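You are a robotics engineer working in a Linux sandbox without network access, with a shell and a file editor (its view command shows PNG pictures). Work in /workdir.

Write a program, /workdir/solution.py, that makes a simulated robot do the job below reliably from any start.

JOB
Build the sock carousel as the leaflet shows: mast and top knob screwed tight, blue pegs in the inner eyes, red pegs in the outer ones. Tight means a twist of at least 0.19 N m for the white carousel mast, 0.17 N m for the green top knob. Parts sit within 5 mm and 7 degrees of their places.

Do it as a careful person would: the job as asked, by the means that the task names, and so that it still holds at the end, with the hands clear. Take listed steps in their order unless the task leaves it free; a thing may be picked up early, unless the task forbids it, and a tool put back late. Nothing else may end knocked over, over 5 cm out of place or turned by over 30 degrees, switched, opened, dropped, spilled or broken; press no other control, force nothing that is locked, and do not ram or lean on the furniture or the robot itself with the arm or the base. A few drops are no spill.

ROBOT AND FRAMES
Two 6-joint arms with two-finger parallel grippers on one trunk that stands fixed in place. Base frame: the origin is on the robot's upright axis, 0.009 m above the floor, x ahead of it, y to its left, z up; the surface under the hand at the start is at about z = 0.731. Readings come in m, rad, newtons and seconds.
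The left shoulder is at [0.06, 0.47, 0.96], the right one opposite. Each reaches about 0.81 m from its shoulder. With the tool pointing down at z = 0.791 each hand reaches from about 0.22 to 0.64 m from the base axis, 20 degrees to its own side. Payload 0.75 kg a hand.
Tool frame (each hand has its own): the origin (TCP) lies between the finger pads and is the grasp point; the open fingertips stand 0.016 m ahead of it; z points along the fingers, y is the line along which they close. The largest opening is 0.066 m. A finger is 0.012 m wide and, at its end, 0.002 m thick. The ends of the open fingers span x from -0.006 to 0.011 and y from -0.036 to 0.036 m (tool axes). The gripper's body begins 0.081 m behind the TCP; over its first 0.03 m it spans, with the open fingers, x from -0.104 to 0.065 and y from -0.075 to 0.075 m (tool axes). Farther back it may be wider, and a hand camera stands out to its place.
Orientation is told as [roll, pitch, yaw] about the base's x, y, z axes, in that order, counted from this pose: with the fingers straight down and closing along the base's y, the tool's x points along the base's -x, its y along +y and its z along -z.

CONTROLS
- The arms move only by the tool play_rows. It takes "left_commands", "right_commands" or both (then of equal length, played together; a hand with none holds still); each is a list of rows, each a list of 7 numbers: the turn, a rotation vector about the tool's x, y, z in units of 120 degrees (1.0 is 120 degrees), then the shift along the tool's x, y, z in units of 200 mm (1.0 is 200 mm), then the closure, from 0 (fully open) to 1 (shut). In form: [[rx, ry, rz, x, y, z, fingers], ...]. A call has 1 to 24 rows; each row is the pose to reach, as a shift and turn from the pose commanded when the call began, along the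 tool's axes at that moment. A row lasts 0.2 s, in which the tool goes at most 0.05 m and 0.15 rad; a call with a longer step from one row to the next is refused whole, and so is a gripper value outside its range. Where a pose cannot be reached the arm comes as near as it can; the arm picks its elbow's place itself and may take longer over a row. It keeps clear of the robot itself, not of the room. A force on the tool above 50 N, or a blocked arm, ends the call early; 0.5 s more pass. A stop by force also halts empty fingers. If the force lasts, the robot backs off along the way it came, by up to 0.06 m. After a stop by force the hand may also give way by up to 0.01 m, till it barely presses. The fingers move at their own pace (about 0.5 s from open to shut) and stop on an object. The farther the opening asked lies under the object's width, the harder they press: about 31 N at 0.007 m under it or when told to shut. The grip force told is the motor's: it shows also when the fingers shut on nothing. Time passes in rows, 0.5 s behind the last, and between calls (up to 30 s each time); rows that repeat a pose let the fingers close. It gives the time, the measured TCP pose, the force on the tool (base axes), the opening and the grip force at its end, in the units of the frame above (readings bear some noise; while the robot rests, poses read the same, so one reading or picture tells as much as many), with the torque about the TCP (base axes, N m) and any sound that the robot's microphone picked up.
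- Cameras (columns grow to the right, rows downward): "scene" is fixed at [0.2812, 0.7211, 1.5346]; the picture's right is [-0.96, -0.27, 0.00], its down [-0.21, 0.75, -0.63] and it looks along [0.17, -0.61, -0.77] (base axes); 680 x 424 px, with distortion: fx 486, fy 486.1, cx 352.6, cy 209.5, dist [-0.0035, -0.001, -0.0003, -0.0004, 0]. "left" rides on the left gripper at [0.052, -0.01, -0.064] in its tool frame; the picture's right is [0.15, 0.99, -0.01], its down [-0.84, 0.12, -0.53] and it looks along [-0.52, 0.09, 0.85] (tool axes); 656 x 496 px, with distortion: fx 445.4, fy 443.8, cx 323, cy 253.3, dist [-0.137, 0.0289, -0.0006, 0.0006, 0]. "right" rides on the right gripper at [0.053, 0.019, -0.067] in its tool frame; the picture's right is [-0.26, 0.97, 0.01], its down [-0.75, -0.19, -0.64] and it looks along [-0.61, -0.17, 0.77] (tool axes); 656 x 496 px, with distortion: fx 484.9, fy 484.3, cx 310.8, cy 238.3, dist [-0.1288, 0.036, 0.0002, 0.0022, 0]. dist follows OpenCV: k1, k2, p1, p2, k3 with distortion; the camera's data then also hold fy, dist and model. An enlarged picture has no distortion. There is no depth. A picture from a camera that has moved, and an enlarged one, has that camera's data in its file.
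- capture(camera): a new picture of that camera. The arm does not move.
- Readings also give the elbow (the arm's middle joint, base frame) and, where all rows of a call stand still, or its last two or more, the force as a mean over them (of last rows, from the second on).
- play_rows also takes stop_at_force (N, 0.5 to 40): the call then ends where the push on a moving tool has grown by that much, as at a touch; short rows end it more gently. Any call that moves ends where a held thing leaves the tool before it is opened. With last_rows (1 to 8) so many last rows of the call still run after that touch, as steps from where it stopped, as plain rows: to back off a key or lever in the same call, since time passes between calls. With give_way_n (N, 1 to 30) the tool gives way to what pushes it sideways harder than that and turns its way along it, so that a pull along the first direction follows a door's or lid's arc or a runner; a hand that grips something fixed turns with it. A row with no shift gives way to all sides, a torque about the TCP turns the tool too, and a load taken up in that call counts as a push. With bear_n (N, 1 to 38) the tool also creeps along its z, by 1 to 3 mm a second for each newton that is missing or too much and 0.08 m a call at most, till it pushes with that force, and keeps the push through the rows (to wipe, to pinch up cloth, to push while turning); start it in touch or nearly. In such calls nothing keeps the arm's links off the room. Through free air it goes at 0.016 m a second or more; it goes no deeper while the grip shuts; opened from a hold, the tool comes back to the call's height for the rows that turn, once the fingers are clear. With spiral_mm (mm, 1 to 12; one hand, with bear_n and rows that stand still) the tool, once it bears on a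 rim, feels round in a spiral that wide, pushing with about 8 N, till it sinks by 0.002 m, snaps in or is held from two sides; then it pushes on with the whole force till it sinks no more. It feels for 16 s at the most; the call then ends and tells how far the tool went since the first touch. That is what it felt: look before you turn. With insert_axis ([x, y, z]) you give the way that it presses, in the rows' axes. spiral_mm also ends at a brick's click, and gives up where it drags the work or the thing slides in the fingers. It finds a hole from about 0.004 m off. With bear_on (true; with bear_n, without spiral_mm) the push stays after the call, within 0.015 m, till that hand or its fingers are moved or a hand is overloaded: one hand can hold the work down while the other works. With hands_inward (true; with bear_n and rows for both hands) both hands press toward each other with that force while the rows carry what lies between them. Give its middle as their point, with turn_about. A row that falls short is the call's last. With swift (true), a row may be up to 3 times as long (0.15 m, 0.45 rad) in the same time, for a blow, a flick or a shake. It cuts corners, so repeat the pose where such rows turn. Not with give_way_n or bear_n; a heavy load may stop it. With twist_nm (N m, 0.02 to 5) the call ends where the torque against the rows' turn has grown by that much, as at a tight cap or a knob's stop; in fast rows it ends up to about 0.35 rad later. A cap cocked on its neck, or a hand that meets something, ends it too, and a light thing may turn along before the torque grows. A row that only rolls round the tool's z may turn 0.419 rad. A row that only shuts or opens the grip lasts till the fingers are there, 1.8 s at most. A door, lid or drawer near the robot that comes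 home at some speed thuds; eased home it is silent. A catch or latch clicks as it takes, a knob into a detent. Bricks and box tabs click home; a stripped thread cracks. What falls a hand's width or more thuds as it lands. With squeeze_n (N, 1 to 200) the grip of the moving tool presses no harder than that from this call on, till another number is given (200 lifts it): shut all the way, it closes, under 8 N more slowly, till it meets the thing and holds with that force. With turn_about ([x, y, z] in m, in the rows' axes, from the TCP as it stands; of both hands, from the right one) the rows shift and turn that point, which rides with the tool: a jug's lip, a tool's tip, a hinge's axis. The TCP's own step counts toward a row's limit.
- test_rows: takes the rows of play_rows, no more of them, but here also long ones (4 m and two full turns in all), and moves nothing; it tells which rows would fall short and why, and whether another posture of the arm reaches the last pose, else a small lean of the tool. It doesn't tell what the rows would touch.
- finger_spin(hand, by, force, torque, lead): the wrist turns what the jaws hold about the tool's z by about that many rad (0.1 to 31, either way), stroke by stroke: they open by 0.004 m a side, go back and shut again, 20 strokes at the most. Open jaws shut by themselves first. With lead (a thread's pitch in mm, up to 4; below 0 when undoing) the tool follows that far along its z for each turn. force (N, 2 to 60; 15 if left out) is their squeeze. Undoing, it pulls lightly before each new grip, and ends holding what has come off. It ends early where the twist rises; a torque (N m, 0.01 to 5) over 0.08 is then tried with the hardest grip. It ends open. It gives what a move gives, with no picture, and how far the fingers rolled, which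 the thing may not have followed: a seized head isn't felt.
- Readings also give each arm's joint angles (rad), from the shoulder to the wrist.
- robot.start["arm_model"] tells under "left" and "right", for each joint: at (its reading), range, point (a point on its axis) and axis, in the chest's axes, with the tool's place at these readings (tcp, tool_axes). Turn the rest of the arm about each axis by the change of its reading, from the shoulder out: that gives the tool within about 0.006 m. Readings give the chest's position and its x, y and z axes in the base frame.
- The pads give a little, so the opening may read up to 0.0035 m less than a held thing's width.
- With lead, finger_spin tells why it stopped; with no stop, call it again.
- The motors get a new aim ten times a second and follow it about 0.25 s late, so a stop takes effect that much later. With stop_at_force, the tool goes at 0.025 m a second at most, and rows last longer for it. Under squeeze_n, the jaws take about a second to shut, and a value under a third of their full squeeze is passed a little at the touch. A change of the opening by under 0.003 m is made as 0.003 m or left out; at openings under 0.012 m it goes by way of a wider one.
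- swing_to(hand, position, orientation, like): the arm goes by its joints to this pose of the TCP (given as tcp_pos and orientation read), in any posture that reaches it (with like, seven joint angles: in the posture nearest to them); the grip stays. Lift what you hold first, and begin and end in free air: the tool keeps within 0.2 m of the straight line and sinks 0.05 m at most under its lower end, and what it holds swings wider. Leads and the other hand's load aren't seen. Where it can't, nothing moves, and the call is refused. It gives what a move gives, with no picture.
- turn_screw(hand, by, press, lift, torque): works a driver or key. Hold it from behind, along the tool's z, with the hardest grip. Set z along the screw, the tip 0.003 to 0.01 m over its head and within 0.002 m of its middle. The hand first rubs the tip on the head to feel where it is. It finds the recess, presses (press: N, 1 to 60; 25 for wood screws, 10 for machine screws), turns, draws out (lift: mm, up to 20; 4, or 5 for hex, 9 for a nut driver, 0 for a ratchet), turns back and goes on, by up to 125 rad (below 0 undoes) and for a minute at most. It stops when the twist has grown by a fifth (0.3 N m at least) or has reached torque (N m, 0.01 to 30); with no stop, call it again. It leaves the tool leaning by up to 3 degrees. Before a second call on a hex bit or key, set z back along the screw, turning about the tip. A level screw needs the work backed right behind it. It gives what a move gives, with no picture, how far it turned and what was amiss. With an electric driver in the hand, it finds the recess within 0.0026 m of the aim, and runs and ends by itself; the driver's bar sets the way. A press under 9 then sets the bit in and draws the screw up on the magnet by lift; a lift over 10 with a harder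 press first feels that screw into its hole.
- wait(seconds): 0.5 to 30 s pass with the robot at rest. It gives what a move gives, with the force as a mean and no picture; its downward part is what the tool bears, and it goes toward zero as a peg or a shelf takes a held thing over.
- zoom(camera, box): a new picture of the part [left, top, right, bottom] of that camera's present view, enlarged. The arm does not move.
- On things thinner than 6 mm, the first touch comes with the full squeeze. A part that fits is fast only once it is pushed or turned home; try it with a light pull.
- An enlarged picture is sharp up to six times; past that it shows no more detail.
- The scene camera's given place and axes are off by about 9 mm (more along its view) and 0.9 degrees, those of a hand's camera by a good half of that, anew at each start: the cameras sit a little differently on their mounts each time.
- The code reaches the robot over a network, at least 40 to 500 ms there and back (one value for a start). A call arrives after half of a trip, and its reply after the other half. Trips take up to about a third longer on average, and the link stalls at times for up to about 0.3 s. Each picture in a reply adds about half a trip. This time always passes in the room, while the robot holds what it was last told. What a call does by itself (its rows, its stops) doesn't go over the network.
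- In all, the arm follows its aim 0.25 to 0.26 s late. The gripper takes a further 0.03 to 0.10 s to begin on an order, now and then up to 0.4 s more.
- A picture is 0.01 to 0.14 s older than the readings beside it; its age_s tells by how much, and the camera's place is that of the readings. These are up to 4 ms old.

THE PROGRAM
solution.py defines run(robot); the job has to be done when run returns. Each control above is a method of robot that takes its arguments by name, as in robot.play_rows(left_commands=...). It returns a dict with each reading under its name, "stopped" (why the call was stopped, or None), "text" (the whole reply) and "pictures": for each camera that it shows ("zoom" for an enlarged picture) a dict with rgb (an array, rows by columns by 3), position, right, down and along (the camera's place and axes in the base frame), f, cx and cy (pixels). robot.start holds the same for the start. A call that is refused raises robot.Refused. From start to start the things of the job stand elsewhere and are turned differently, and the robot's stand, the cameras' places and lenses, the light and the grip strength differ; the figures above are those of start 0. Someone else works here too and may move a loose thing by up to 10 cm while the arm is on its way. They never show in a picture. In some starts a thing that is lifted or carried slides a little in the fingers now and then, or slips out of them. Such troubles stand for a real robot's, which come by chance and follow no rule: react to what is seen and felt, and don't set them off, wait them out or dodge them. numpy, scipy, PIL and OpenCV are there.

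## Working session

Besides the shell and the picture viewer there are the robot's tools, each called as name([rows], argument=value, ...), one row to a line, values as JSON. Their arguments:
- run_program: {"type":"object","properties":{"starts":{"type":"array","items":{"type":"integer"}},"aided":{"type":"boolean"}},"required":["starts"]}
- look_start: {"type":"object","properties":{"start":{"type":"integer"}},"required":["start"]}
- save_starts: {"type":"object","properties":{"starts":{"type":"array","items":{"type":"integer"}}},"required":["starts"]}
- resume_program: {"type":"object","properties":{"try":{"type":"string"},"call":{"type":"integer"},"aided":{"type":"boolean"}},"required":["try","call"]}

Start 0 reads:
t: 0.0
left_tcp_pos: [0.3298, 0.4524, 1.0254]
left_orientation: [0.0, 0.014, 0.0]
left_force: [0.8, 0.9, 0.2]
left_ft_torque: [-0.02, 0.01, 0.01]
left_finger_gap: 0.0659
left_grip_force: 0.0
left_joint angles: [0.065, -0.276, 0.0, 1.979, 0.002, 1.454, 0.063]
left_elbow: [0.0359, 0.4721, 1.265]
right_tcp_pos: [0.2841, 0.0436, 0.9453]
right_orientation: [-0.017, 0.007, 0.004]
right_force: [1.4, 0.7, 0.4]
right_ft_torque: [-0.05, 0.03, 0.02]
right_finger_gap: 0.0659
right_grip_force: 0.1
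right_joint angles: [1.159, 0.86, 0.0, 0.593, 0.0, 1.705, 1.154]
right_elbow: [0.166, -0.226, 1.11]
chest position: [-0.0001, 0.0, 0.9601]
chest axes: [[1.0, -0.0003, 0.0], [0.0003, 1.0, 0.0], [0.0, 0.0, 1.0]]
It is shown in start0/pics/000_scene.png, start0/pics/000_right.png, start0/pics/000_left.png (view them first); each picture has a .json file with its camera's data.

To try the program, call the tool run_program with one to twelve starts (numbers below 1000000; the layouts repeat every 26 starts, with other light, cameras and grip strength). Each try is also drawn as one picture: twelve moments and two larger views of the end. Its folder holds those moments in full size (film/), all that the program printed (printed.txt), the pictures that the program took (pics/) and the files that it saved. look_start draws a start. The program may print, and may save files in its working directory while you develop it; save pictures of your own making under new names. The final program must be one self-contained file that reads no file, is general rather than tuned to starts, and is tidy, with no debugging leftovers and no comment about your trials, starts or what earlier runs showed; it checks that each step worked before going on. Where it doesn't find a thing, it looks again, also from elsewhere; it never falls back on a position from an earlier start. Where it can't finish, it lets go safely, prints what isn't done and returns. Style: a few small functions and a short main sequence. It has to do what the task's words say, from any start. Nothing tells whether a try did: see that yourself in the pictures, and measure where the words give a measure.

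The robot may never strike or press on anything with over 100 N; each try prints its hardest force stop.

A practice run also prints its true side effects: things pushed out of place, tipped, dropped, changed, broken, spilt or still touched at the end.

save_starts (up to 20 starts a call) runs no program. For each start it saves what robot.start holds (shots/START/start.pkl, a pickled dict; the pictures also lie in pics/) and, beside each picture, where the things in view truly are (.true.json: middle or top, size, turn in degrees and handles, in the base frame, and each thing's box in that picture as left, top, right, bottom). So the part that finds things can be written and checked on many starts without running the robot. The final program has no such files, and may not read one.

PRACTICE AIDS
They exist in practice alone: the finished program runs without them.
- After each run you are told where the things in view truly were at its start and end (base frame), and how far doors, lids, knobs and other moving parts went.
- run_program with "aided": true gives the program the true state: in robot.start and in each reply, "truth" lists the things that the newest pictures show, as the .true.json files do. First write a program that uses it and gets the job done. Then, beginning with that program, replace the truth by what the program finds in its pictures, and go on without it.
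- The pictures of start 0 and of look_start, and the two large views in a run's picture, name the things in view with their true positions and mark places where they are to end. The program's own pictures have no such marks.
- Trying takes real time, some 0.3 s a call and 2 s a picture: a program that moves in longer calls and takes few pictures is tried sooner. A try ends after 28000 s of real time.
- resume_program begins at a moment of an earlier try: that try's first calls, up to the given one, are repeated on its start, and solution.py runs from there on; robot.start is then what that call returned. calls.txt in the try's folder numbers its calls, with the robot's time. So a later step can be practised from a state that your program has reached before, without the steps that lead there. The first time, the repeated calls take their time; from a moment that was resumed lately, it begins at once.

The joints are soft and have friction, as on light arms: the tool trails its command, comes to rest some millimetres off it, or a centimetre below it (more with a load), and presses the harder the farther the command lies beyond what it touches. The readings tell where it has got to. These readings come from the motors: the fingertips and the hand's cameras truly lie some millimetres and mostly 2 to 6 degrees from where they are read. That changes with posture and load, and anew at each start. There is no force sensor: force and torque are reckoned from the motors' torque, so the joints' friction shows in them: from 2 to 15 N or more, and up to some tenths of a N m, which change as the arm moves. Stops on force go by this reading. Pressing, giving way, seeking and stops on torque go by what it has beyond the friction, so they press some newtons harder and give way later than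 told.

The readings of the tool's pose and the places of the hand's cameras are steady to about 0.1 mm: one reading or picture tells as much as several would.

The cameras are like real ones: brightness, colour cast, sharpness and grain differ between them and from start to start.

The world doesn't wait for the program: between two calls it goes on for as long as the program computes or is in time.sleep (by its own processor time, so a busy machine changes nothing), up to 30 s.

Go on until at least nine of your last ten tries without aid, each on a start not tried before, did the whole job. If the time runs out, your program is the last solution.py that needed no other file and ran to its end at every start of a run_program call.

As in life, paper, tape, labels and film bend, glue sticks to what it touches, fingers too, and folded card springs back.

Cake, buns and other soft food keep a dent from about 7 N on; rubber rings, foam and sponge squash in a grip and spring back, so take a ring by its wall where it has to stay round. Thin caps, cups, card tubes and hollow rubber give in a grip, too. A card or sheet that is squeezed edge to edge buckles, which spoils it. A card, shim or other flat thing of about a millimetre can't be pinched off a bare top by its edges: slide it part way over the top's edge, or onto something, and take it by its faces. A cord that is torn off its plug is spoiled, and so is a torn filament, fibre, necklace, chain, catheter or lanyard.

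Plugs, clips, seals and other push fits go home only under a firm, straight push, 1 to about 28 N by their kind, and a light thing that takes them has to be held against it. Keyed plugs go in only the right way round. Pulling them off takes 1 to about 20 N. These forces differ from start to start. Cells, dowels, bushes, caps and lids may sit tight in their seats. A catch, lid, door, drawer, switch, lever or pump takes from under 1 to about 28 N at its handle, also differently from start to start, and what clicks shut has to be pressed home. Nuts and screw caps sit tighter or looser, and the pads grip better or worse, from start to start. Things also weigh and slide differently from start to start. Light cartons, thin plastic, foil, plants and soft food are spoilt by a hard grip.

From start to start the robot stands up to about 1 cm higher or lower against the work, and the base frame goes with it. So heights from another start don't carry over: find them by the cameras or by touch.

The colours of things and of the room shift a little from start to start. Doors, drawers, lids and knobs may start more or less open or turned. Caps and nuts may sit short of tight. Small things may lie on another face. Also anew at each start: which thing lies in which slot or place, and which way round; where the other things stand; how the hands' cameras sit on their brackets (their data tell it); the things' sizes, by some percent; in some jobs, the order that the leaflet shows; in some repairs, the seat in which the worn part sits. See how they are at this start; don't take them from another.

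```bash
cd /workdir; ls -laR . | head -50; cat start0/pics/*.json; nproc; free -g; python3 -c "import cv2, numpy, scipy; print(cv2.__version__, numpy.__version__, scipy.__version__)"; pip list 2>/dev/null
```

```text
.:
total 16
drwxr-xr-x  4 agent agent 4096 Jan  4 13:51 .
drwxr-xr-x 22 root  root  4096 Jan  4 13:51 ..
drwxr-xr-x  2 agent agent 4096 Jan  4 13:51 pics
drwxr-xr-x  3 agent agent 4096 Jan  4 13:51 start0

./pics:
total 8
drwxr-xr-x 2 agent agent 4096 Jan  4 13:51 .
drwxr-xr-x 4 agent agent 4096 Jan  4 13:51 ..

./start0:
total 12
drwxr-xr-x 3 agent agent 4096 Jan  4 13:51 .
drwxr-xr-x 4 agent agent 4096 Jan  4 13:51 ..
drwxr-xr-x 2 agent agent 4096 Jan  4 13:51 pics

./start0/pics:
total 1332
drwxr-xr-x 2 agent agent   4096 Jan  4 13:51 .
drwxr-xr-x 3 agent agent   4096 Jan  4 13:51 ..
-rw-r--r-- 1 agent agent    276 Jan  1  1970 000_left.json
-rw-r--r-- 1 agent agent 483759 Jan  1  1970 000_left.png
-rw-r--r-- 1 agent agent    273 Jan  1  1970 000_right.json
-rw-r--r-- 1 agent agent 414692 Jan  1  1970 000_right.png
-rw-r--r-- 1 agent agent    278 Jan  1  1970 000_scene.json
-rw-r--r-- 1 agent agent 435533 Jan  1  1970 000_scene.png
{"position": [0.2786, 0.4423, 1.0907], "right": [-0.1517, 0.9883, 0.0149], "down": [0.8492, 0.1225, 0.5136], "along": [0.5059, 0.0905, -0.8579], "f": 445.4, "cx": 323.0, "cy": 253.3, "fy": 443.8, "dist": [-0.137, 0.0289, -0.0006, 0.0006, 0], "model": "radial", "age_s": 0.034}{"position": [0.2312, 0.0629, 1.0123], "right": [0.2534, 0.967, -0.0262], "down": [0.752, -0.18, 0.6341], "along": [0.6085, -0.1804, -0.7727], "f": 484.9, "cx": 310.8, "cy": 238.3, "fy": 484.3, "dist": [-0.1288, 0.036, 0.0002, 0.0022, 0], "model": "radial", "age_s": 0.052}{"position": [0.2812, 0.7211, 1.5346], "right": [-0.9616, -0.2743, 0.0], "down": [-0.2126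, 0.7452, -0.632], "along": [0.1734, -0.6078, -0.7749], "f": 486.0, "cx": 352.6, "cy": 209.5, "fy": 486.1, "dist": [-0.0035, -0.001, -0.0003, -0.0004, 0], "model": "radial", "age_s": 0.091}2
               total        used        free      shared  buff/cache   available
Mem:               3           0           3           0           0           3
Swap:              0           0           0
4.12.0 2.3.5 1.16.1
```

View /workdir/start0/pics/000_scene.png

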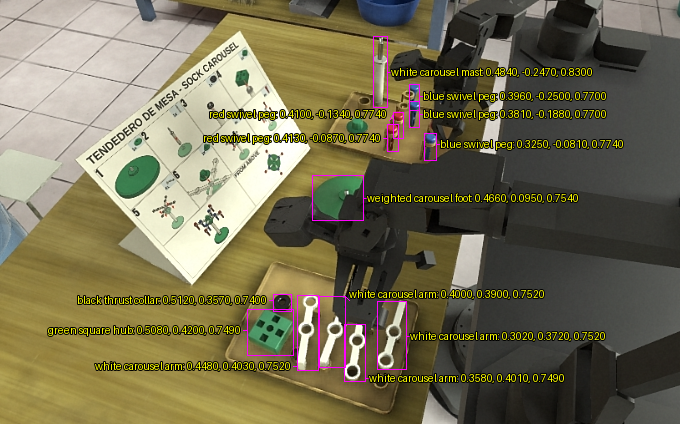

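View /workdir/start0/pics/000_right.png

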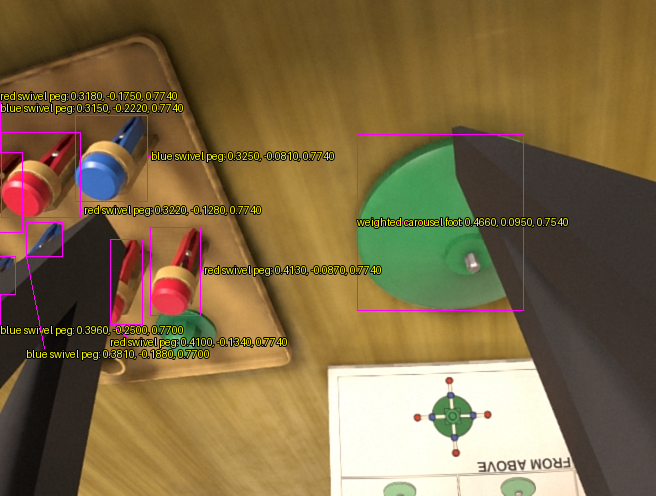

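View /workdir/start0/pics/000_left.png

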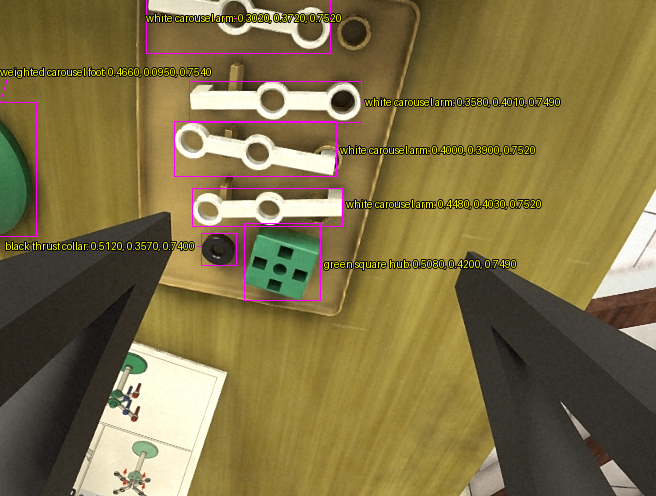

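save_starts(starts=[0,1,2,3,4,5,6,7,8,9,10,11,12])

```text
shots/0: start.pkl, pics/000_scene.true.json, pics/000_right.true.json, pics/000_left.true.json
shots/1: start.pkl, pics/000_scene.true.json, pics/000_right.true.json, pics/000_left.true.json
shots/2: start.pkl, pics/000_scene.true.json, pics/000_right.true.json, pics/000_left.true.json
shots/3: start.pkl, pics/000_scene.true.json, pics/000_right.true.json, pics/000_left.true.json
shots/4: start.pkl, pics/000_scene.true.json, pics/000_right.true.json, pics/000_left.true.json
shots/5: start.pkl, pics/000_scene.true.json, pics/000_right.true.json, pics/000_left.true.json
shots/6: start.pkl, pics/000_scene.true.json, pics/000_right.true.json, pics/000_left.true.json
shots/7: start.pkl, pics/000_scene.true.json, pics/000_right.true.json, pics/000_left.true.json
shots/8: start.pkl, pics/000_scene.true.json, pics/000_right.true.json, pics/000_left.true.json
shots/9: start.pkl, pics/000_scene.true.json, pics/000_right.true.json, pics/000_left.true.json
shots/10: start.pkl, pics/000_scene.true.json, pics/000_right.true.json, pics/000_left.true.json
shots/11: start.pkl, pics/000_scene.true.json, pics/000_right.true.json, pics/000_left.true.json
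shots/12: start.pkl, pics/000_scene.true.json, pics/000_right.true.json, pics/000_left.true.json
```

```bash
cd /workdir; cat > solution.py <<'EOF'
import numpy as np, pickle
def run(robot):
    s = robot.start
    print(s['text'])
    print({k:v for k,v in s.items() if k not in('pictures','text')})
    for box in ([70,25,320,290],[80,110,190,220],[130,70,240,180],[190,40,300,150],[130,170,240,280],[170,130,280,240],[220,100,320,200],[330,20,470,170],[220,260,420,420]):
        r = robot.zoom(camera='scene', box=box)
        print(r['text'])
        print({k:v for k,v in r['pictures']['zoom'].items() if k!='rgb'}, r['pictures']['zoom']['rgb'].shape)
    for box in ([170,60,380,310],[190,210,330,310]):
        r = robot.zoom(camera='left', box=box)
    for box in ([0,100,230,360],[400,370,510,470],[350,130,530,320]):
        r = robot.zoom(camera='right', box=box)
    print(r)
EOF
```

```text
(no output)
```

run_program(starts=[0], aided=true)

```text
start 0: the program ran to its end; ended at 5 s after 14 calls; force stops 0; side effects: none; picture: runs/002_start0/film.png
truly, at the start (base frame, m): weighted carousel foot middle [0.466, 0.095, 0.754], turned -11.0 degrees; black thrust collar middle [0.512, 0.357, 0.74], turned 172.0 degrees; green square hub middle [0.508, 0.42, 0.749], turned 170.0 degrees; white carousel arm middle [0.302, 0.372, 0.752], turned 88.0 degrees; blue swivel peg middle [0.325, -0.081, 0.774], turned -94.0 degrees; red swivel peg middle [0.413, -0.087, 0.774], turned 24.0 degrees; white carousel arm middle [0.358, 0.401, 0.749], turned 97.0 degrees; blue swivel peg middle [0.396, -0.25, 0.77], turned -146.0 degrees; red swivel peg middle [0.41, -0.134, 0.774], turned -94.0 degrees; white carousel arm middle [0.4, 0.39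, 0.752], turned -92.0 degrees; blue swivel peg middle [0.381, -0.188, 0.77], turned -131.0 degrees; red swivel peg middle [0.322, -0.128, 0.774], turned 64.0 degrees; white carousel arm middle [0.448, 0.403, 0.752], turned -79.0 degrees; blue swivel peg middle [0.315, -0.222, 0.774], turned -94.0 degrees; red swivel peg middle [0.318, -0.175, 0.774], turned 162.0 degrees; white carousel mast middle [0.484, -0.247, 0.83], turned 114.0 degrees
truly, at the end (base frame, m): weighted carousel foot middle [0.466, 0.095, 0.754], turned -11.0 degrees; black thrust collar middle [0.512, 0.357, 0.74], turned 172.0 degrees; green square hub middle [0.508, 0.42, 0.749], turned 170.0 degrees; white carousel arm middle [0.302, 0.372, 0.752], turned 88.0 degrees; blue swivel peg middle [0.325, -0.081, 0.774], turned -94.0 degrees; red swivel peg middle [0.413, -0.087, 0.774], turned 24.0 degrees; white carousel arm middle [0.358, 0.401, 0.749], turned 97.0 degrees; blue swivel peg middle [0.396, -0.25, 0.77], turned -146.0 degrees; red swivel peg middle [0.41, -0.134, 0.774], turned -94.0 degrees; white carousel arm middle [0.4, 0.39, 0.752], turned -92.0 degrees; blue swivel peg middle [0.381, -0.188, 0.77], turned -131.0 degrees; red swivel peg middle [0.322, -0.128, 0.774], turned 64.0 degrees; white carousel arm middle [0.448, 0.403, 0.752], turned -79.0 degrees; blue swivel peg middle [0.315, -0.222, 0.774], turned -94.0 degrees; red swivel peg middle [0.318, -0.175, 0.774], turned 162.0 degrees; white carousel mast middle [0.484, -0.247, 0.83], turned 114.0 degrees
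 0.805]}, {'name': 'red swivel peg', 'centre': [0.41, -0.134, 0.774], 'size': [0.023, 0.023, 0.07], 'yaw': -94.0, 'tilt': 0, 'foot_top_z': [0.739, 0.809]}, {'name': 'white carousel arm', 'centre': [0.4, 0.39, 0.752], 'size': [0.126, 0.025, 0.033], 'yaw': -92.0, 'tilt': 0, 'foot_top_z': [0.735, 0.769]}, {'name': 'blue swivel peg', 'centre': [0.381, -0.188, 0.77], 'size': [0.023, 0.023, 0.07], 'yaw': -131.0, 'tilt': 0, 'foot_top_z': [0.735, 0.805]}, {'name': 'red swivel peg', 'centre': [0.322, -0.128, 0.774], 'size': [0.023, 0.023, 0.07], 'yaw': 64.0, 'tilt': 0, 'foot_top_z': [0.739, 0.809]}, {'name': 'white carousel arm', 'centre': [0.448, 0.403, 0.752], 'size': [0.126, 0.025, 0.033], 'yaw': -79.0, 'tilt': 0, 'foot_top_z': [0.735, 0.769]}, {'name': 'blue swivel peg', 'centre': [0.315, -0.222, 0.774], 'size': [0.023, 0.023, 0.07], 'yaw': -94.0, 'tilt': 0, 'foot_top_z': [0.739, 0.809]}, {'name': 'red swivel peg', 'centre': [0.318, -0.175, 0.774], 'size': [0.023, 0.023, 0.07], 'yaw': 162.0, 'tilt': 0, 'foot_top_z': [0.739, 0.809]}, {'name': 'white carousel mast', 'centre': [0.484, -0.247, 0.83], 'size': [0.033, 0.033, 0.189], 'yaw': 114.0, 'tilt': 0, 'foot_top_z': [0.735, 0.925]}], 'pictures': {'zoom': {'position': array([0.2312, 0.0629, 1.0122]), 'right': array([ 0.2533,  0.9671, -0.0263]), 'down': array([ 0.7517, -0.1797,  0.6345]), 'along': array([ 0.6089, -0.1805, -0.7724]), 'f': 1241.9, 'cx': -11.4, 'cy': 286.3, 'age_s': 0.034, 'rgb': array([[[124, 107,  54],
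        [109,  93,  44],
        [109,  92,  45],
        ...,
        [105,  89,  43],
        [106,  91,  42],
        [105,  90,  41]],

       [[111,  94,  45],
        [108,  91,  42],
        [108,  91,  44],
        ...,
        [104,  89,  41],
        [105,  90,  42],
        [105,  90,  40]],

       [[107,  91,  43],
        [107,  92,  44],
        [109,  94,  46],
        ...,
        [104,  89,  41],
        [107,  90,  42],
        [105,  88,  39]],

       ...,

       [[112,  95,  44],
        [112,  93,  43],
        [112,  93,  44],
        ...,
        [ 55,  52,  49],
        [ 56,  53,  49],
        [ 58,  55,  51]],

       [[108,  91,  42],
        [112,  93,  44],
        [114,  94,  46],
        ...,
        [ 56,  55,  49],
        [ 55,  53,  49],
        [ 57,  54,  50]],

       [[106,  90,  41],
        [111,  93,  44],
        [114,  95,  45],
        ...,
        [ 56,  54,  49],
        [ 55,  53,  49],
        [ 56,  55,  50]]], shape=(502, 656, 3), dtype=uint8)}}}
```

```bash
cd /workdir; ls -R runs | head -50; head -c 9000 runs/002_start0/printed.txt; cat runs/002_start0/calls.txt; cat shots/0/pics/000_scene.true.json
```

```text
runs:
002_start0

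runs/002_start0:
calls.txt
film
film.png
pics
printed.txt
solution.py

runs/002_start0/film:
00_0s.png
01_0s.png
02_0s.png
03_0s.png
04_0s.png
05_0s.png
06_5s.png
07_5s.png
08_5s.png
09_5s.png
10_5s.png
11_5s.png

runs/002_start0/pics:
000_left.json
000_left.png
000_right.json
000_right.png
000_scene.json
000_scene.png
001_zoom.json
001_zoom.png
002_zoom.json
002_zoom.png
003_zoom.json
003_zoom.png
004_zoom.json
004_zoom.png
005_zoom.json
005_zoom.png
006_zoom.json
006_zoom.png
007_zoom.json
007_zoom.png
008_zoom.json
008_zoom.png
009_zoom.json
009_zoom.png
t: 0.0
left_tcp_pos: [0.3298, 0.4524, 1.0254]
left_orientation: [0.0, 0.014, 0.0]
left_force: [0.8, 0.9, 0.2]
left_ft_torque: [-0.02, 0.01, 0.01]
left_finger_gap: 0.0659
left_grip_force: 0.0
left_joint angles: [0.065, -0.276, 0.0, 1.979, 0.002, 1.454, 0.063]
left_elbow: [0.0359, 0.4721, 1.265]
right_tcp_pos: [0.2841, 0.0436, 0.9453]
right_orientation: [-0.017, 0.007, 0.004]
right_force: [1.4, 0.7, 0.4]
right_ft_torque: [-0.05, 0.03, 0.02]
right_finger_gap: 0.0659
right_grip_force: 0.1
right_joint angles: [1.159, 0.86, 0.0, 0.593, 0.0, 1.705, 1.154]
right_elbow: [0.166, -0.226, 1.11]
chest position: [-0.0001, 0.0, 0.9601]
chest axes: [[1.0, -0.0003, 0.0], [0.0003, 1.0, 0.0], [0.0, 0.0, 1.0]]
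{'stopped': None, 't': 0.0, 'left_tcp_pos': [0.3298, 0.4524, 1.0254], 'left_orientation': [0.0, 0.014, 0.0], 'left_force': [0.8, 0.9, 0.2], 'left_ft_torque': [-0.02, 0.01, 0.01], 'left_finger_gap': 0.0659, 'left_grip_force': 0.0, 'left_joint angles': [0.065, -0.276, 0.0, 1.979, 0.002, 1.454, 0.063], 'left_elbow': [0.0359, 0.4721, 1.265], 'right_tcp_pos': [0.2841, 0.0436, 0.9453], 'right_orientation': [-0.017, 0.007, 0.004], 'right_force': [1.4, 0.7, 0.4], 'right_ft_torque': [-0.05, 0.03, 0.02], 'right_finger_gap': 0.0659, 'right_grip_force': 0.1, 'right_joint angles': [1.159, 0.86, 0.0, 0.593, 0.0, 1.705, 1.154], 'right_elbow': [0.166, -0.226, 1.11], 'chest position': [-0.0001, 0.0, 0.9601], 'chest axes': [[1.0, -0.0003, 0.0], [0.0003, 1.0, 0.0], [0.0, 0.0, 1.0]], 'truth': [{'name': 'weighted carousel foot', 'centre': [0.466, 0.095, 0.754], 'size': [0.147, 0.147, 0.045], 'yaw': -11.0, 'tilt': 0, 'foot_top_z': [0.731, 0.776]}, {'name': 'black thrust collar', 'centre': [0.512, 0.357, 0.74], 'size': [0.031, 0.031, 0.009], 'yaw': 172.0, 'tilt': 0, 'foot_top_z': [0.735, 0.744]}, {'name': 'green square hub', 'centre': [0.508, 0.42, 0.749], 'size': [0.057, 0.057, 0.027], 'yaw': 170.0, 'tilt': 0, 'foot_top_z': [0.735, 0.763]}, {'name': 'white carousel arm', 'centre': [0.302, 0.372, 0.752], 'size': [0.126, 0.025, 0.033], 'yaw': 88.0, 'tilt': 0, 'foot_top_z': [0.735, 0.769]}, {'name': 'blue swivel peg', 'centre': [0.325, -0.081, 0.774], 'size': [0.023, 0.023, 0.07], 'yaw': -94.0, 'tilt': 0, 'foot_top_z': [0.739, 0.809]}, {'name': 'red swivel peg', 'centre': [0.413, -0.087, 0.774], 'size': [0.023, 0.023, 0.07], 'yaw': 24.0, 'tilt': 0, 'foot_top_z': [0.739, 0.809]}, {'name': 'white carousel arm', 'centre': [0.358, 0.401, 0.749], 'size': [0.126, 0.025, 0.033], 'yaw': 97.0, 'tilt': 5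, 'foot_top_z': [0.727, 0.771]}, {'name': 'blue swivel peg', 'centre': [0.396, -0.25, 0.77], 'size': [0.023, 0.023, 0.07], 'yaw': -146.0, 'tilt': 2, 'foot_top_z': [0.735, 0.805]}, {'name': 'red swivel peg', 'centre': [0.41, -0.134, 0.774], 'size': [0.023, 0.023, 0.07], 'yaw': -94.0, 'tilt': 0, 'foot_top_z': [0.739, 0.809]}, {'name': 'white carousel arm', 'centre': [0.4, 0.39, 0.752], 'size': [0.126, 0.025, 0.033], 'yaw': -92.0, 'tilt': 0, 'foot_top_z': [0.735, 0.769]}, {'name': 'blue swivel peg', 'centre': [0.381, -0.188, 0.77], 'size': [0.023, 0.023, 0.07], 'yaw': -131.0, 'tilt': 0, 'foot_top_z': [0.735, 0.805]}, {'name': 'red swivel peg', 'centre': [0.322, -0.128, 0.774], 'size': [0.023, 0.023, 0.07], 'yaw': 64.0, 'tilt': 0, 'foot_top_z': [0.739, 0.809]}, {'name': 'white carousel arm', 'centre': [0.448, 0.403, 0.752], 'size': [0.126, 0.025, 0.033], 'yaw': -79.0, 'tilt': 0, 'foot_top_z': [0.735, 0.769]}, {'name': 'blue swivel peg', 'centre': [0.315, -0.222, 0.774], 'size': [0.023, 0.023, 0.07], 'yaw': -94.0, 'tilt': 0, 'foot_top_z': [0.739, 0.809]}, {'name': 'red swivel peg', 'centre': [0.318, -0.175, 0.774], 'size': [0.023, 0.023, 0.07], 'yaw': 162.0, 'tilt': 0, 'foot_top_z': [0.739, 0.809]}, {'name': 'white carousel mast', 'centre': [0.484, -0.247, 0.83], 'size': [0.033, 0.033, 0.189], 'yaw': 114.0, 'tilt': 0, 'foot_top_z': [0.735, 0.925]}], 'arm_model': {'left': {'at': [0.0644, -0.27559, 0.0, 1.97885, 0.00105, 1.45334, 0.06301], 'range': [[-3.05433, 3.05433], [-1.81514, 1.22173], [0.0, 0.0], [0.03491, 3.10669], [-3.05433, 3.05433], [-1.8326, 2.19911], [-3.05433, 3.05433]], 'point': [[0.06, 0.47, -0.048], [0.06, 0.47, 0.0], [0.06, 0.47, 0.0], [0.0357, 0.4716, 0.3049], [0.2335, 0.4588, 0.2785], [0.3325, 0.4524, 0.2653], [0.3309, 0.4524, 0.1605]], 'axis': [[0.0, 0.0, -1.0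], [0.0643, 0.9979, 0.0], [0.0, 0.0, 0.0], [0.0643, 0.9979, 0.0], [-0.9892, 0.0638, 0.1321], [0.0642, 0.9979, -0.001], [0.015, 0.0001, 0.9999]], 'slides': [False, False, False, False, False, False, False], 'tcp': [0.3295, 0.4524, 0.0655], 'tool_axes': [[-0.9999, 0.0005, 0.0142], [0.0005, 1.0, -0.0001], [-0.0142, -0.0001, -0.9999]]}, 'right': {'at': [1.15942, 0.8608, 0.0, 0.59394, 0.00087, 1.70588, 1.15454], 'range': [[-3.05433, 3.05433], [-1.81514, 1.22173], [0.0, 0.0], [0.03491, 3.10669], [-3.05433, 3.05433], [-1.8326, 2.19911], [-3.05433, 3.05433]], 'point': [[0.06, -0.47, -0.0481], [0.06, -0.47, 0.0], [0.06, -0.47, 0.0], [0.1665, -0.2259, 0.1504], [0.2459, -0.0438, 0.1736], [0.2856, 0.0472, 0.1852], [0.2848, 0.0454, 0.0804]], 'axis': [[0.0, 0.0, 1.0], [-0.9166, 0.3999, 0.0], [0.0, 0.0, 0.0], [-0.9166, 0.3999, 0.0], [0.3972, 0.9104, 0.1159], [-0.9166, 0.3998, 0.0009], [-0.0083, -0.017, -0.9998]], 'slides': [False, False, False, False, False, False, False], 'tcp': [0.2841, 0.0438, -0.0145], 'tool_axes': [[-1.0, -0.0042, 0.0076], [-0.0043, 0.9998, -0.0169], [-0.0075, -0.017, -0.9998]]}}}
1.60 times; it has an f, cx and cy of its own
{'position': array([0.2812, 0.7211, 1.5346]), 'right': array([-0.9616, -0.2743,  0.    ]), 'down': array([-0.2126,  0.7452, -0.632 ]), 'along': array([ 0.1734, -0.6078, -0.7749]), 'f': 775.7, 'cx': 565.5, 'cy': 294.6, 'age_s': 0.108} (423, 680, 3)
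3.85 times; it has an f, cx and cy of its own
{'position': array([0.2812, 0.7211, 1.5346]), 'right': array([-0.9616, -0.2743,  0.    ]), 'down': array([-0.2126,  0.7452, -0.632 ]), 'along': array([ 0.1734, -0.6078, -0.7749]), 'f': 1869.4, 'cx': 1177.1, 'cy': 382.8, 'age_s': 0.059} (423, 680, 3)
3.85 times; it has an f, cx and cy of its own
{'position': array([0.2812, 0.7211, 1.5346]), 'right': array([-0.9616, -0.2743,  0.    ]), 'down': array([-0.2126,  0.7452, -0.632 ]), 'along': array([ 0.1734, -0.6078, -0.7749]), 'f': 1870.9, 'cx': 985.1, 'cy': 536.8, 'age_s': 0.066} (423, 680, 3)
3.85 times; it has an f, cx and cy of its own
{'position': array([0.2812, 0.7211, 1.5346]), 'right': array([-0.9616, -0.2743,  0.    ]), 'down': array([-0.2126,  0.7452, -0.632 ]), 'along': array([ 0.1734, -0.6078, -0.7749]), 'f': 1870.9, 'cx': 754.2, 'cy': 652.4, 'age_s': 0.094} (423, 680, 3)
3.85 times; it has an f, cx and cy of its own
{'position': array([0.2812, 0.7211, 1.5346]), 'right': array([-0.9616, -0.2743,  0.    ]), 'down': array([-0.2126,  0.7452, -0.632 ]), 'along': array([ 0.1734, -0.6078, -0.7749]), 'f': 1870.9, 'cx': 985.1, 'cy': 151.8, 'age_s': 0.065} (423, 680, 3)
3.85 times; it has an f, cx and cy of its own
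{'position': array([0.2812, 0.7211, 1.5346]), 'right': array([-0.9616, -0.2743,  0.    ]), 'down': array([-0.2126,  0.7452, -0.632 ]), 'along': array([ 0.1734, -0.6078, -0.7749]), 'f': 1870.9, 'cx': 831.2, 'cy': 305.9, 'age_s': 0.072} (423, 680, 3)
4.24 times; it has an f, cx and cy of its own
{'position': array([0.2812, 0.7211, 1.5346]), 'right': array([-0.9616, -0.2743,  0.    ]), 'down': array([-0.2126,  0.7452, -0.632 ]), 'along': array([ 0.1734, -0.6078, -0.7749]), 'f': 2058.6, 'cx': 689.7, 'cy': 463.6, 'age_s': 0.109} (423, 680, 3)
2.82 times; it has an f, cx and cy of its own
{'position': array([0.2812, 0.7211, 1.5346]), 'right': array([-0.9616, -0.2743,  0.    ]), 'down': array([-0.2126,  0.7452, -0.632 ]), 'along': array([ 0.1734, -0.6078, -0.7749]), 'f': 1370.8, 'cx': 206.0, 'cy': 534.6, 'age_s': 0.09} (423, 680, 3)
2.64 times; it has an f, cx and cy of its own
{'position': array([0.2812, 0.7211, 1.5346]), 'right': array([-0.9616, -0.2743,  0.    ]), 'down': array([-0.2126,  0.7452, -0.632 ]), 'along': array([ 0.1734, -0.6078, -0.7749]), 'f': 1284.3, 'cx': 426.0, 'cy': -133.5, 'age_s': 0.081} (423, 680, 3)
{'stopped': None, 'text': '2.56 times; it has an f, cx and cy of its own', '2.56 times; it has an f, cx and cy of its own': '', 'truth': [{'name': 'weighted carousel foot', 'centre': [0.466, 0.095, 0.754], 'size': [0.147, 0.147, 0.045], 'yaw': -11.0, 'tilt': 0, 'foot_top_z': [0.731, 0.776]}, {'name': 'black thrust collar', 'centre': [0.512, 0.357, 0.74], 'size': [0.031, 0.031, 0.009], 'yaw': 172.0, 'tilt': 0, 'foot_top_z': [0.735, 0.744]}, {'name': 'green square hub', 'centre': [0.508, 0.42, 0.749], 'size': [0.057, 0.057, 0.027], 'yaw': 170.0, 'tilt': 0, 'foot_top_z': [0.735, 0.763]}, {'name': 'white carousel arm', 'centre': [0.302, 0.372, 0.752], 'size': [0.126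, 0.025, 0.033], 'yaw': 88.0, 'tilt': 0, 'foot_top_z': [0.735, 0.769]}, {'name': 'blue swivel peg', 'centre': [0.325, -0.081, 0.774], 'size': [0.023, 0.023, 0.07], 'yaw': -94.0, 'tilt': 0, 'foot_top_z': [0.739, 0.809]}, {'name': 'red swivel peg', 'centre': [0.413, -01 0.1 s zoom
2 0.5 s zoom
3 0.8 s zoom
4 1.2 s zoom
5 1.6 s zoom
6 1.9 s zoom
7 2.3 s zoom
8 2.7 s zoom
9 3.0 s zoom
10 3.4 s zoom
11 3.8 s zoom
12 4.2 s zoom
13 4.5 s zoom
14 4.9 s zoom
{"time_s": 0.0, "things": [{"name": "weighted carousel foot", "centre": [0.466, 0.095, 0.754], "size": [0.147, 0.147, 0.045], "yaw": -11.0, "tilt": 0, "foot_top_z": [0.731, 0.776], "box": [312, 175, 363, 220]}, {"name": "black thrust collar", "centre": [0.512, 0.357, 0.74], "size": [0.031, 0.031, 0.009], "yaw": 172.0, "tilt": 0, "foot_top_z": [0.735, 0.744], "box": [273, 294, 291, 311]}, {"name": "green square hub", "centre": [0.508, 0.42, 0.749], "size": [0.057, 0.057, 0.027], "yaw": 170.0, "tilt": 0, "foot_top_z": [0.735, 0.763], "box": [247, 309, 293, 355]}, {"name": "white carousel arm", "centre": [0.302, 0.372, 0.752], "size": [0.126, 0.025, 0.033], "yaw": 88.0, "tilt": 0, "foot_top_z": [0.735, 0.769], "box": [377, 301, 406, 369]}, {"name": "blue swivel peg", "centre": [0.325, -0.081, 0.774], "size": [0.023, 0.023, 0.07], "yaw": -94.0, "tilt": 0, "foot_top_z": [0.739, 0.809], "box": [424, 133, 436, 160]}, {"name": "red swivel peg", "centre": [0.413, -0.087, 0.774], "size": [0.023, 0.023, 0.07], "yaw": 24.0, "tilt": 0, "foot_top_z": [0.739, 0.809], "box": [387, 124, 398, 151]}, {"name": "white carousel arm", "centre": [0.358, 0.401, 0.749], "size": [0.126, 0.025, 0.033], "yaw": 97.0, "tilt": 5, "foot_top_z": [0.727, 0.771], "box": [344, 324, 365, 381]}, {"name": "blue swivel peg", "centre": [0.396, -0.25, 0.77], "size": [0.023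, 0.023, 0.07], "yaw": -146.0, "tilt": 2, "foot_top_z": [0.735, 0.805], "box": [409, 84, 419, 110]}, {"name": "red swivel peg", "centre": [0.41, -0.134, 0.774], "size": [0.023, 0.023, 0.07], "yaw": -94.0, "tilt": 0, "foot_top_z": [0.739, 0.809], "box": [393, 112, 403, 138]}, {"name": "white carousel arm", "centre": [0.4, 0.39, 0.752], "size": [0.126, 0.025, 0.033], "yaw": -92.0, "tilt": 0, "foot_top_z": [0.735, 0.769], "box": [319, 296, 345, 367]}, {"name": "blue swivel peg", "centre": [0.381, -0.188, 0.77], "size": [0.023, 0.023, 0.07], "yaw": -131.0, "tilt": 0, "foot_top_z": [0.735, 0.805], "box": [409, 101, 419, 127]}, {"name": "red swivel peg", "centre": [0.322, -0.128, 0.774], "size": [0.023, 0.023, 0.07], "yaw": 64.0, "tilt": 0, "foot_top_z": [0.739, 0.809]}, {"name": "white carousel arm", "centre": [0.448, 0.403, 0.752], "size": [0.126, 0.025, 0.033], "yaw": -79.0, "tilt": 0, "foot_top_z": [0.735, 0.769], "box": [297, 295, 318, 370]}, {"name": "blue swivel peg", "centre": [0.315, -0.222, 0.774], "size": [0.023, 0.023, 0.07], "yaw": -94.0, "tilt": 0, "foot_top_z": [0.739, 0.809]}, {"name": "red swivel peg", "centre": [0.318, -0.175, 0.774], "size": [0.023, 0.023, 0.07], "yaw": 162.0, "tilt": 0, "foot_top_z": [0.739, 0.809]}, {"name": "white carousel mast", "centre": [0.484, -0.247, 0.83], "size": [0.033, 0.033, 0.189], "yaw": 114.0, "tilt": 0, "foot_top_z": [0.735, 0.925], "box": [373, 36, 387, 107]}]}
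```

View /workdir/runs/002_start0/film.png

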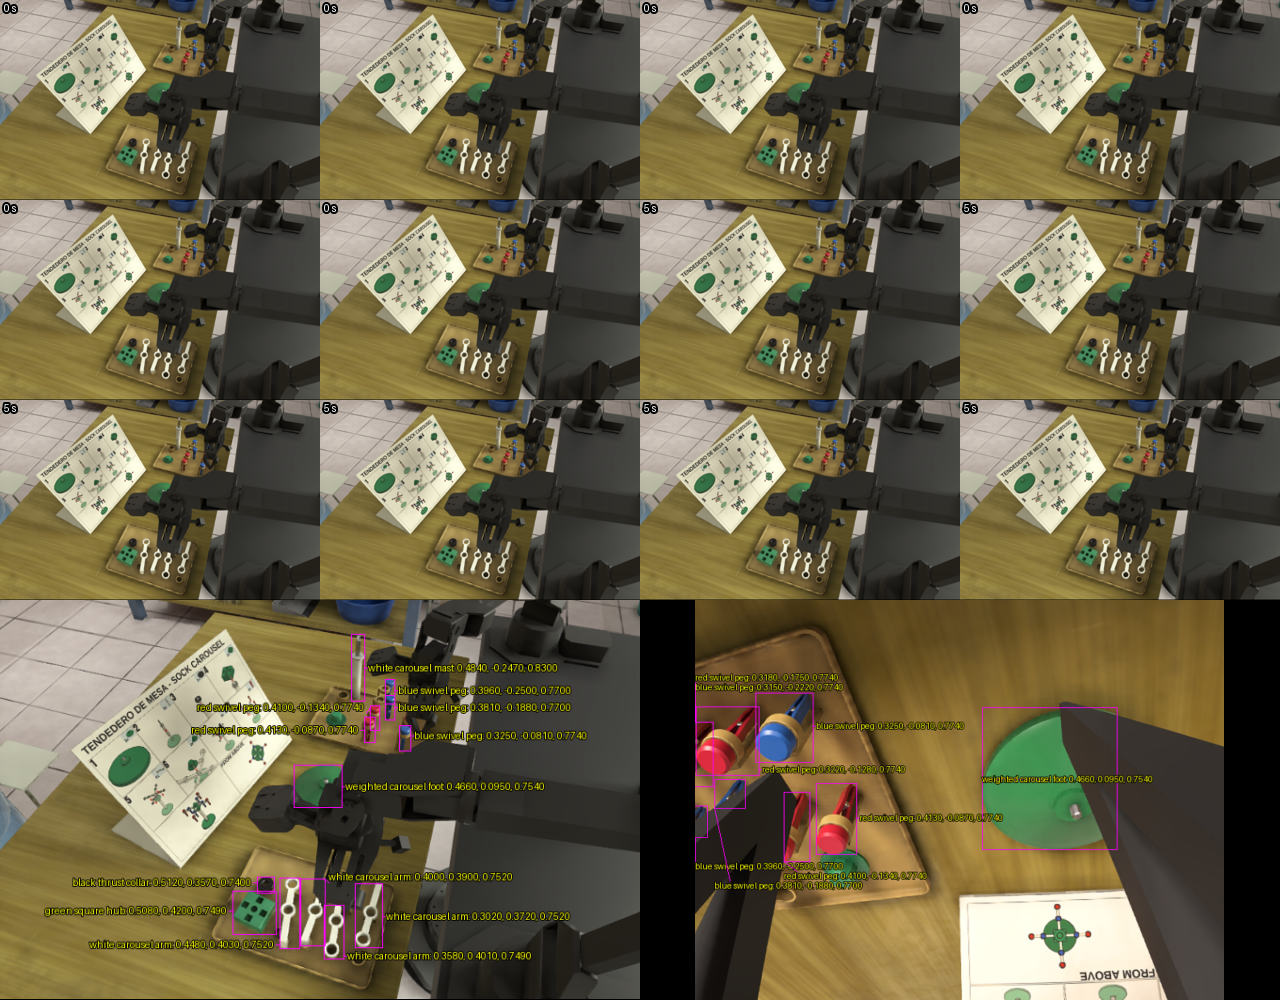

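```bash
cd /workdir; mkdir -p tools view; cat > tools/mont.py <<'EOF'
import sys, cv2, numpy as np
def mont(out, files, cols=2, w=None):
    ims=[cv2.imread(f) if isinstance(f,str) else f for f in files]
    if w: ims=[cv2.resize(i,(w,int(i.shape[0]*w/i.shape[1])),interpolation=cv2.INTER_AREA) for i in ims]
    H=max(i.shape[0] for i in ims); W=max(i.shape[1] for i in ims)
    rows=(len(ims)+cols-1)//cols
    M=np.zeros((rows*H,cols*W,3),np.uint8)
    for k,i in enumerate(ims):
        M[k//cols*H:k//cols*H+i.shape[0],k%cols*W:k%cols*W+i.shape[1]]=i
        if isinstance(files[k],str):
            p=files[k].split('/')
            cv2.putText(M,(p[-3][:12]+' ' if len(p)>2 else '')+p[-1][:-4],(k%cols*W+3,k//cols*H+12),0,0.42,(0,255,255),1)
    cv2.imwrite(out,M)
if __name__=='__main__':
    mont(sys.argv[1],sys.argv[4:],int(sys.argv[2]),int(sys.argv[3]) or None)
EOF
python3 tools/mont.py view/a.png 2 0 runs/002_start0/pics/00[2-7]_zoom.png; python3 tools/mont.py view/b.png 2 0 runs/002_start0/pics/00[89]_zoom.png runs/002_start0/pics/01[0-3]_zoom.png; python3 tools/mont.py view/c.png 3 600 shots/{1,2,3,4,5,6,7,8,9,10,11,12}/pics/000_scene.png
```

```text
(no output)
```

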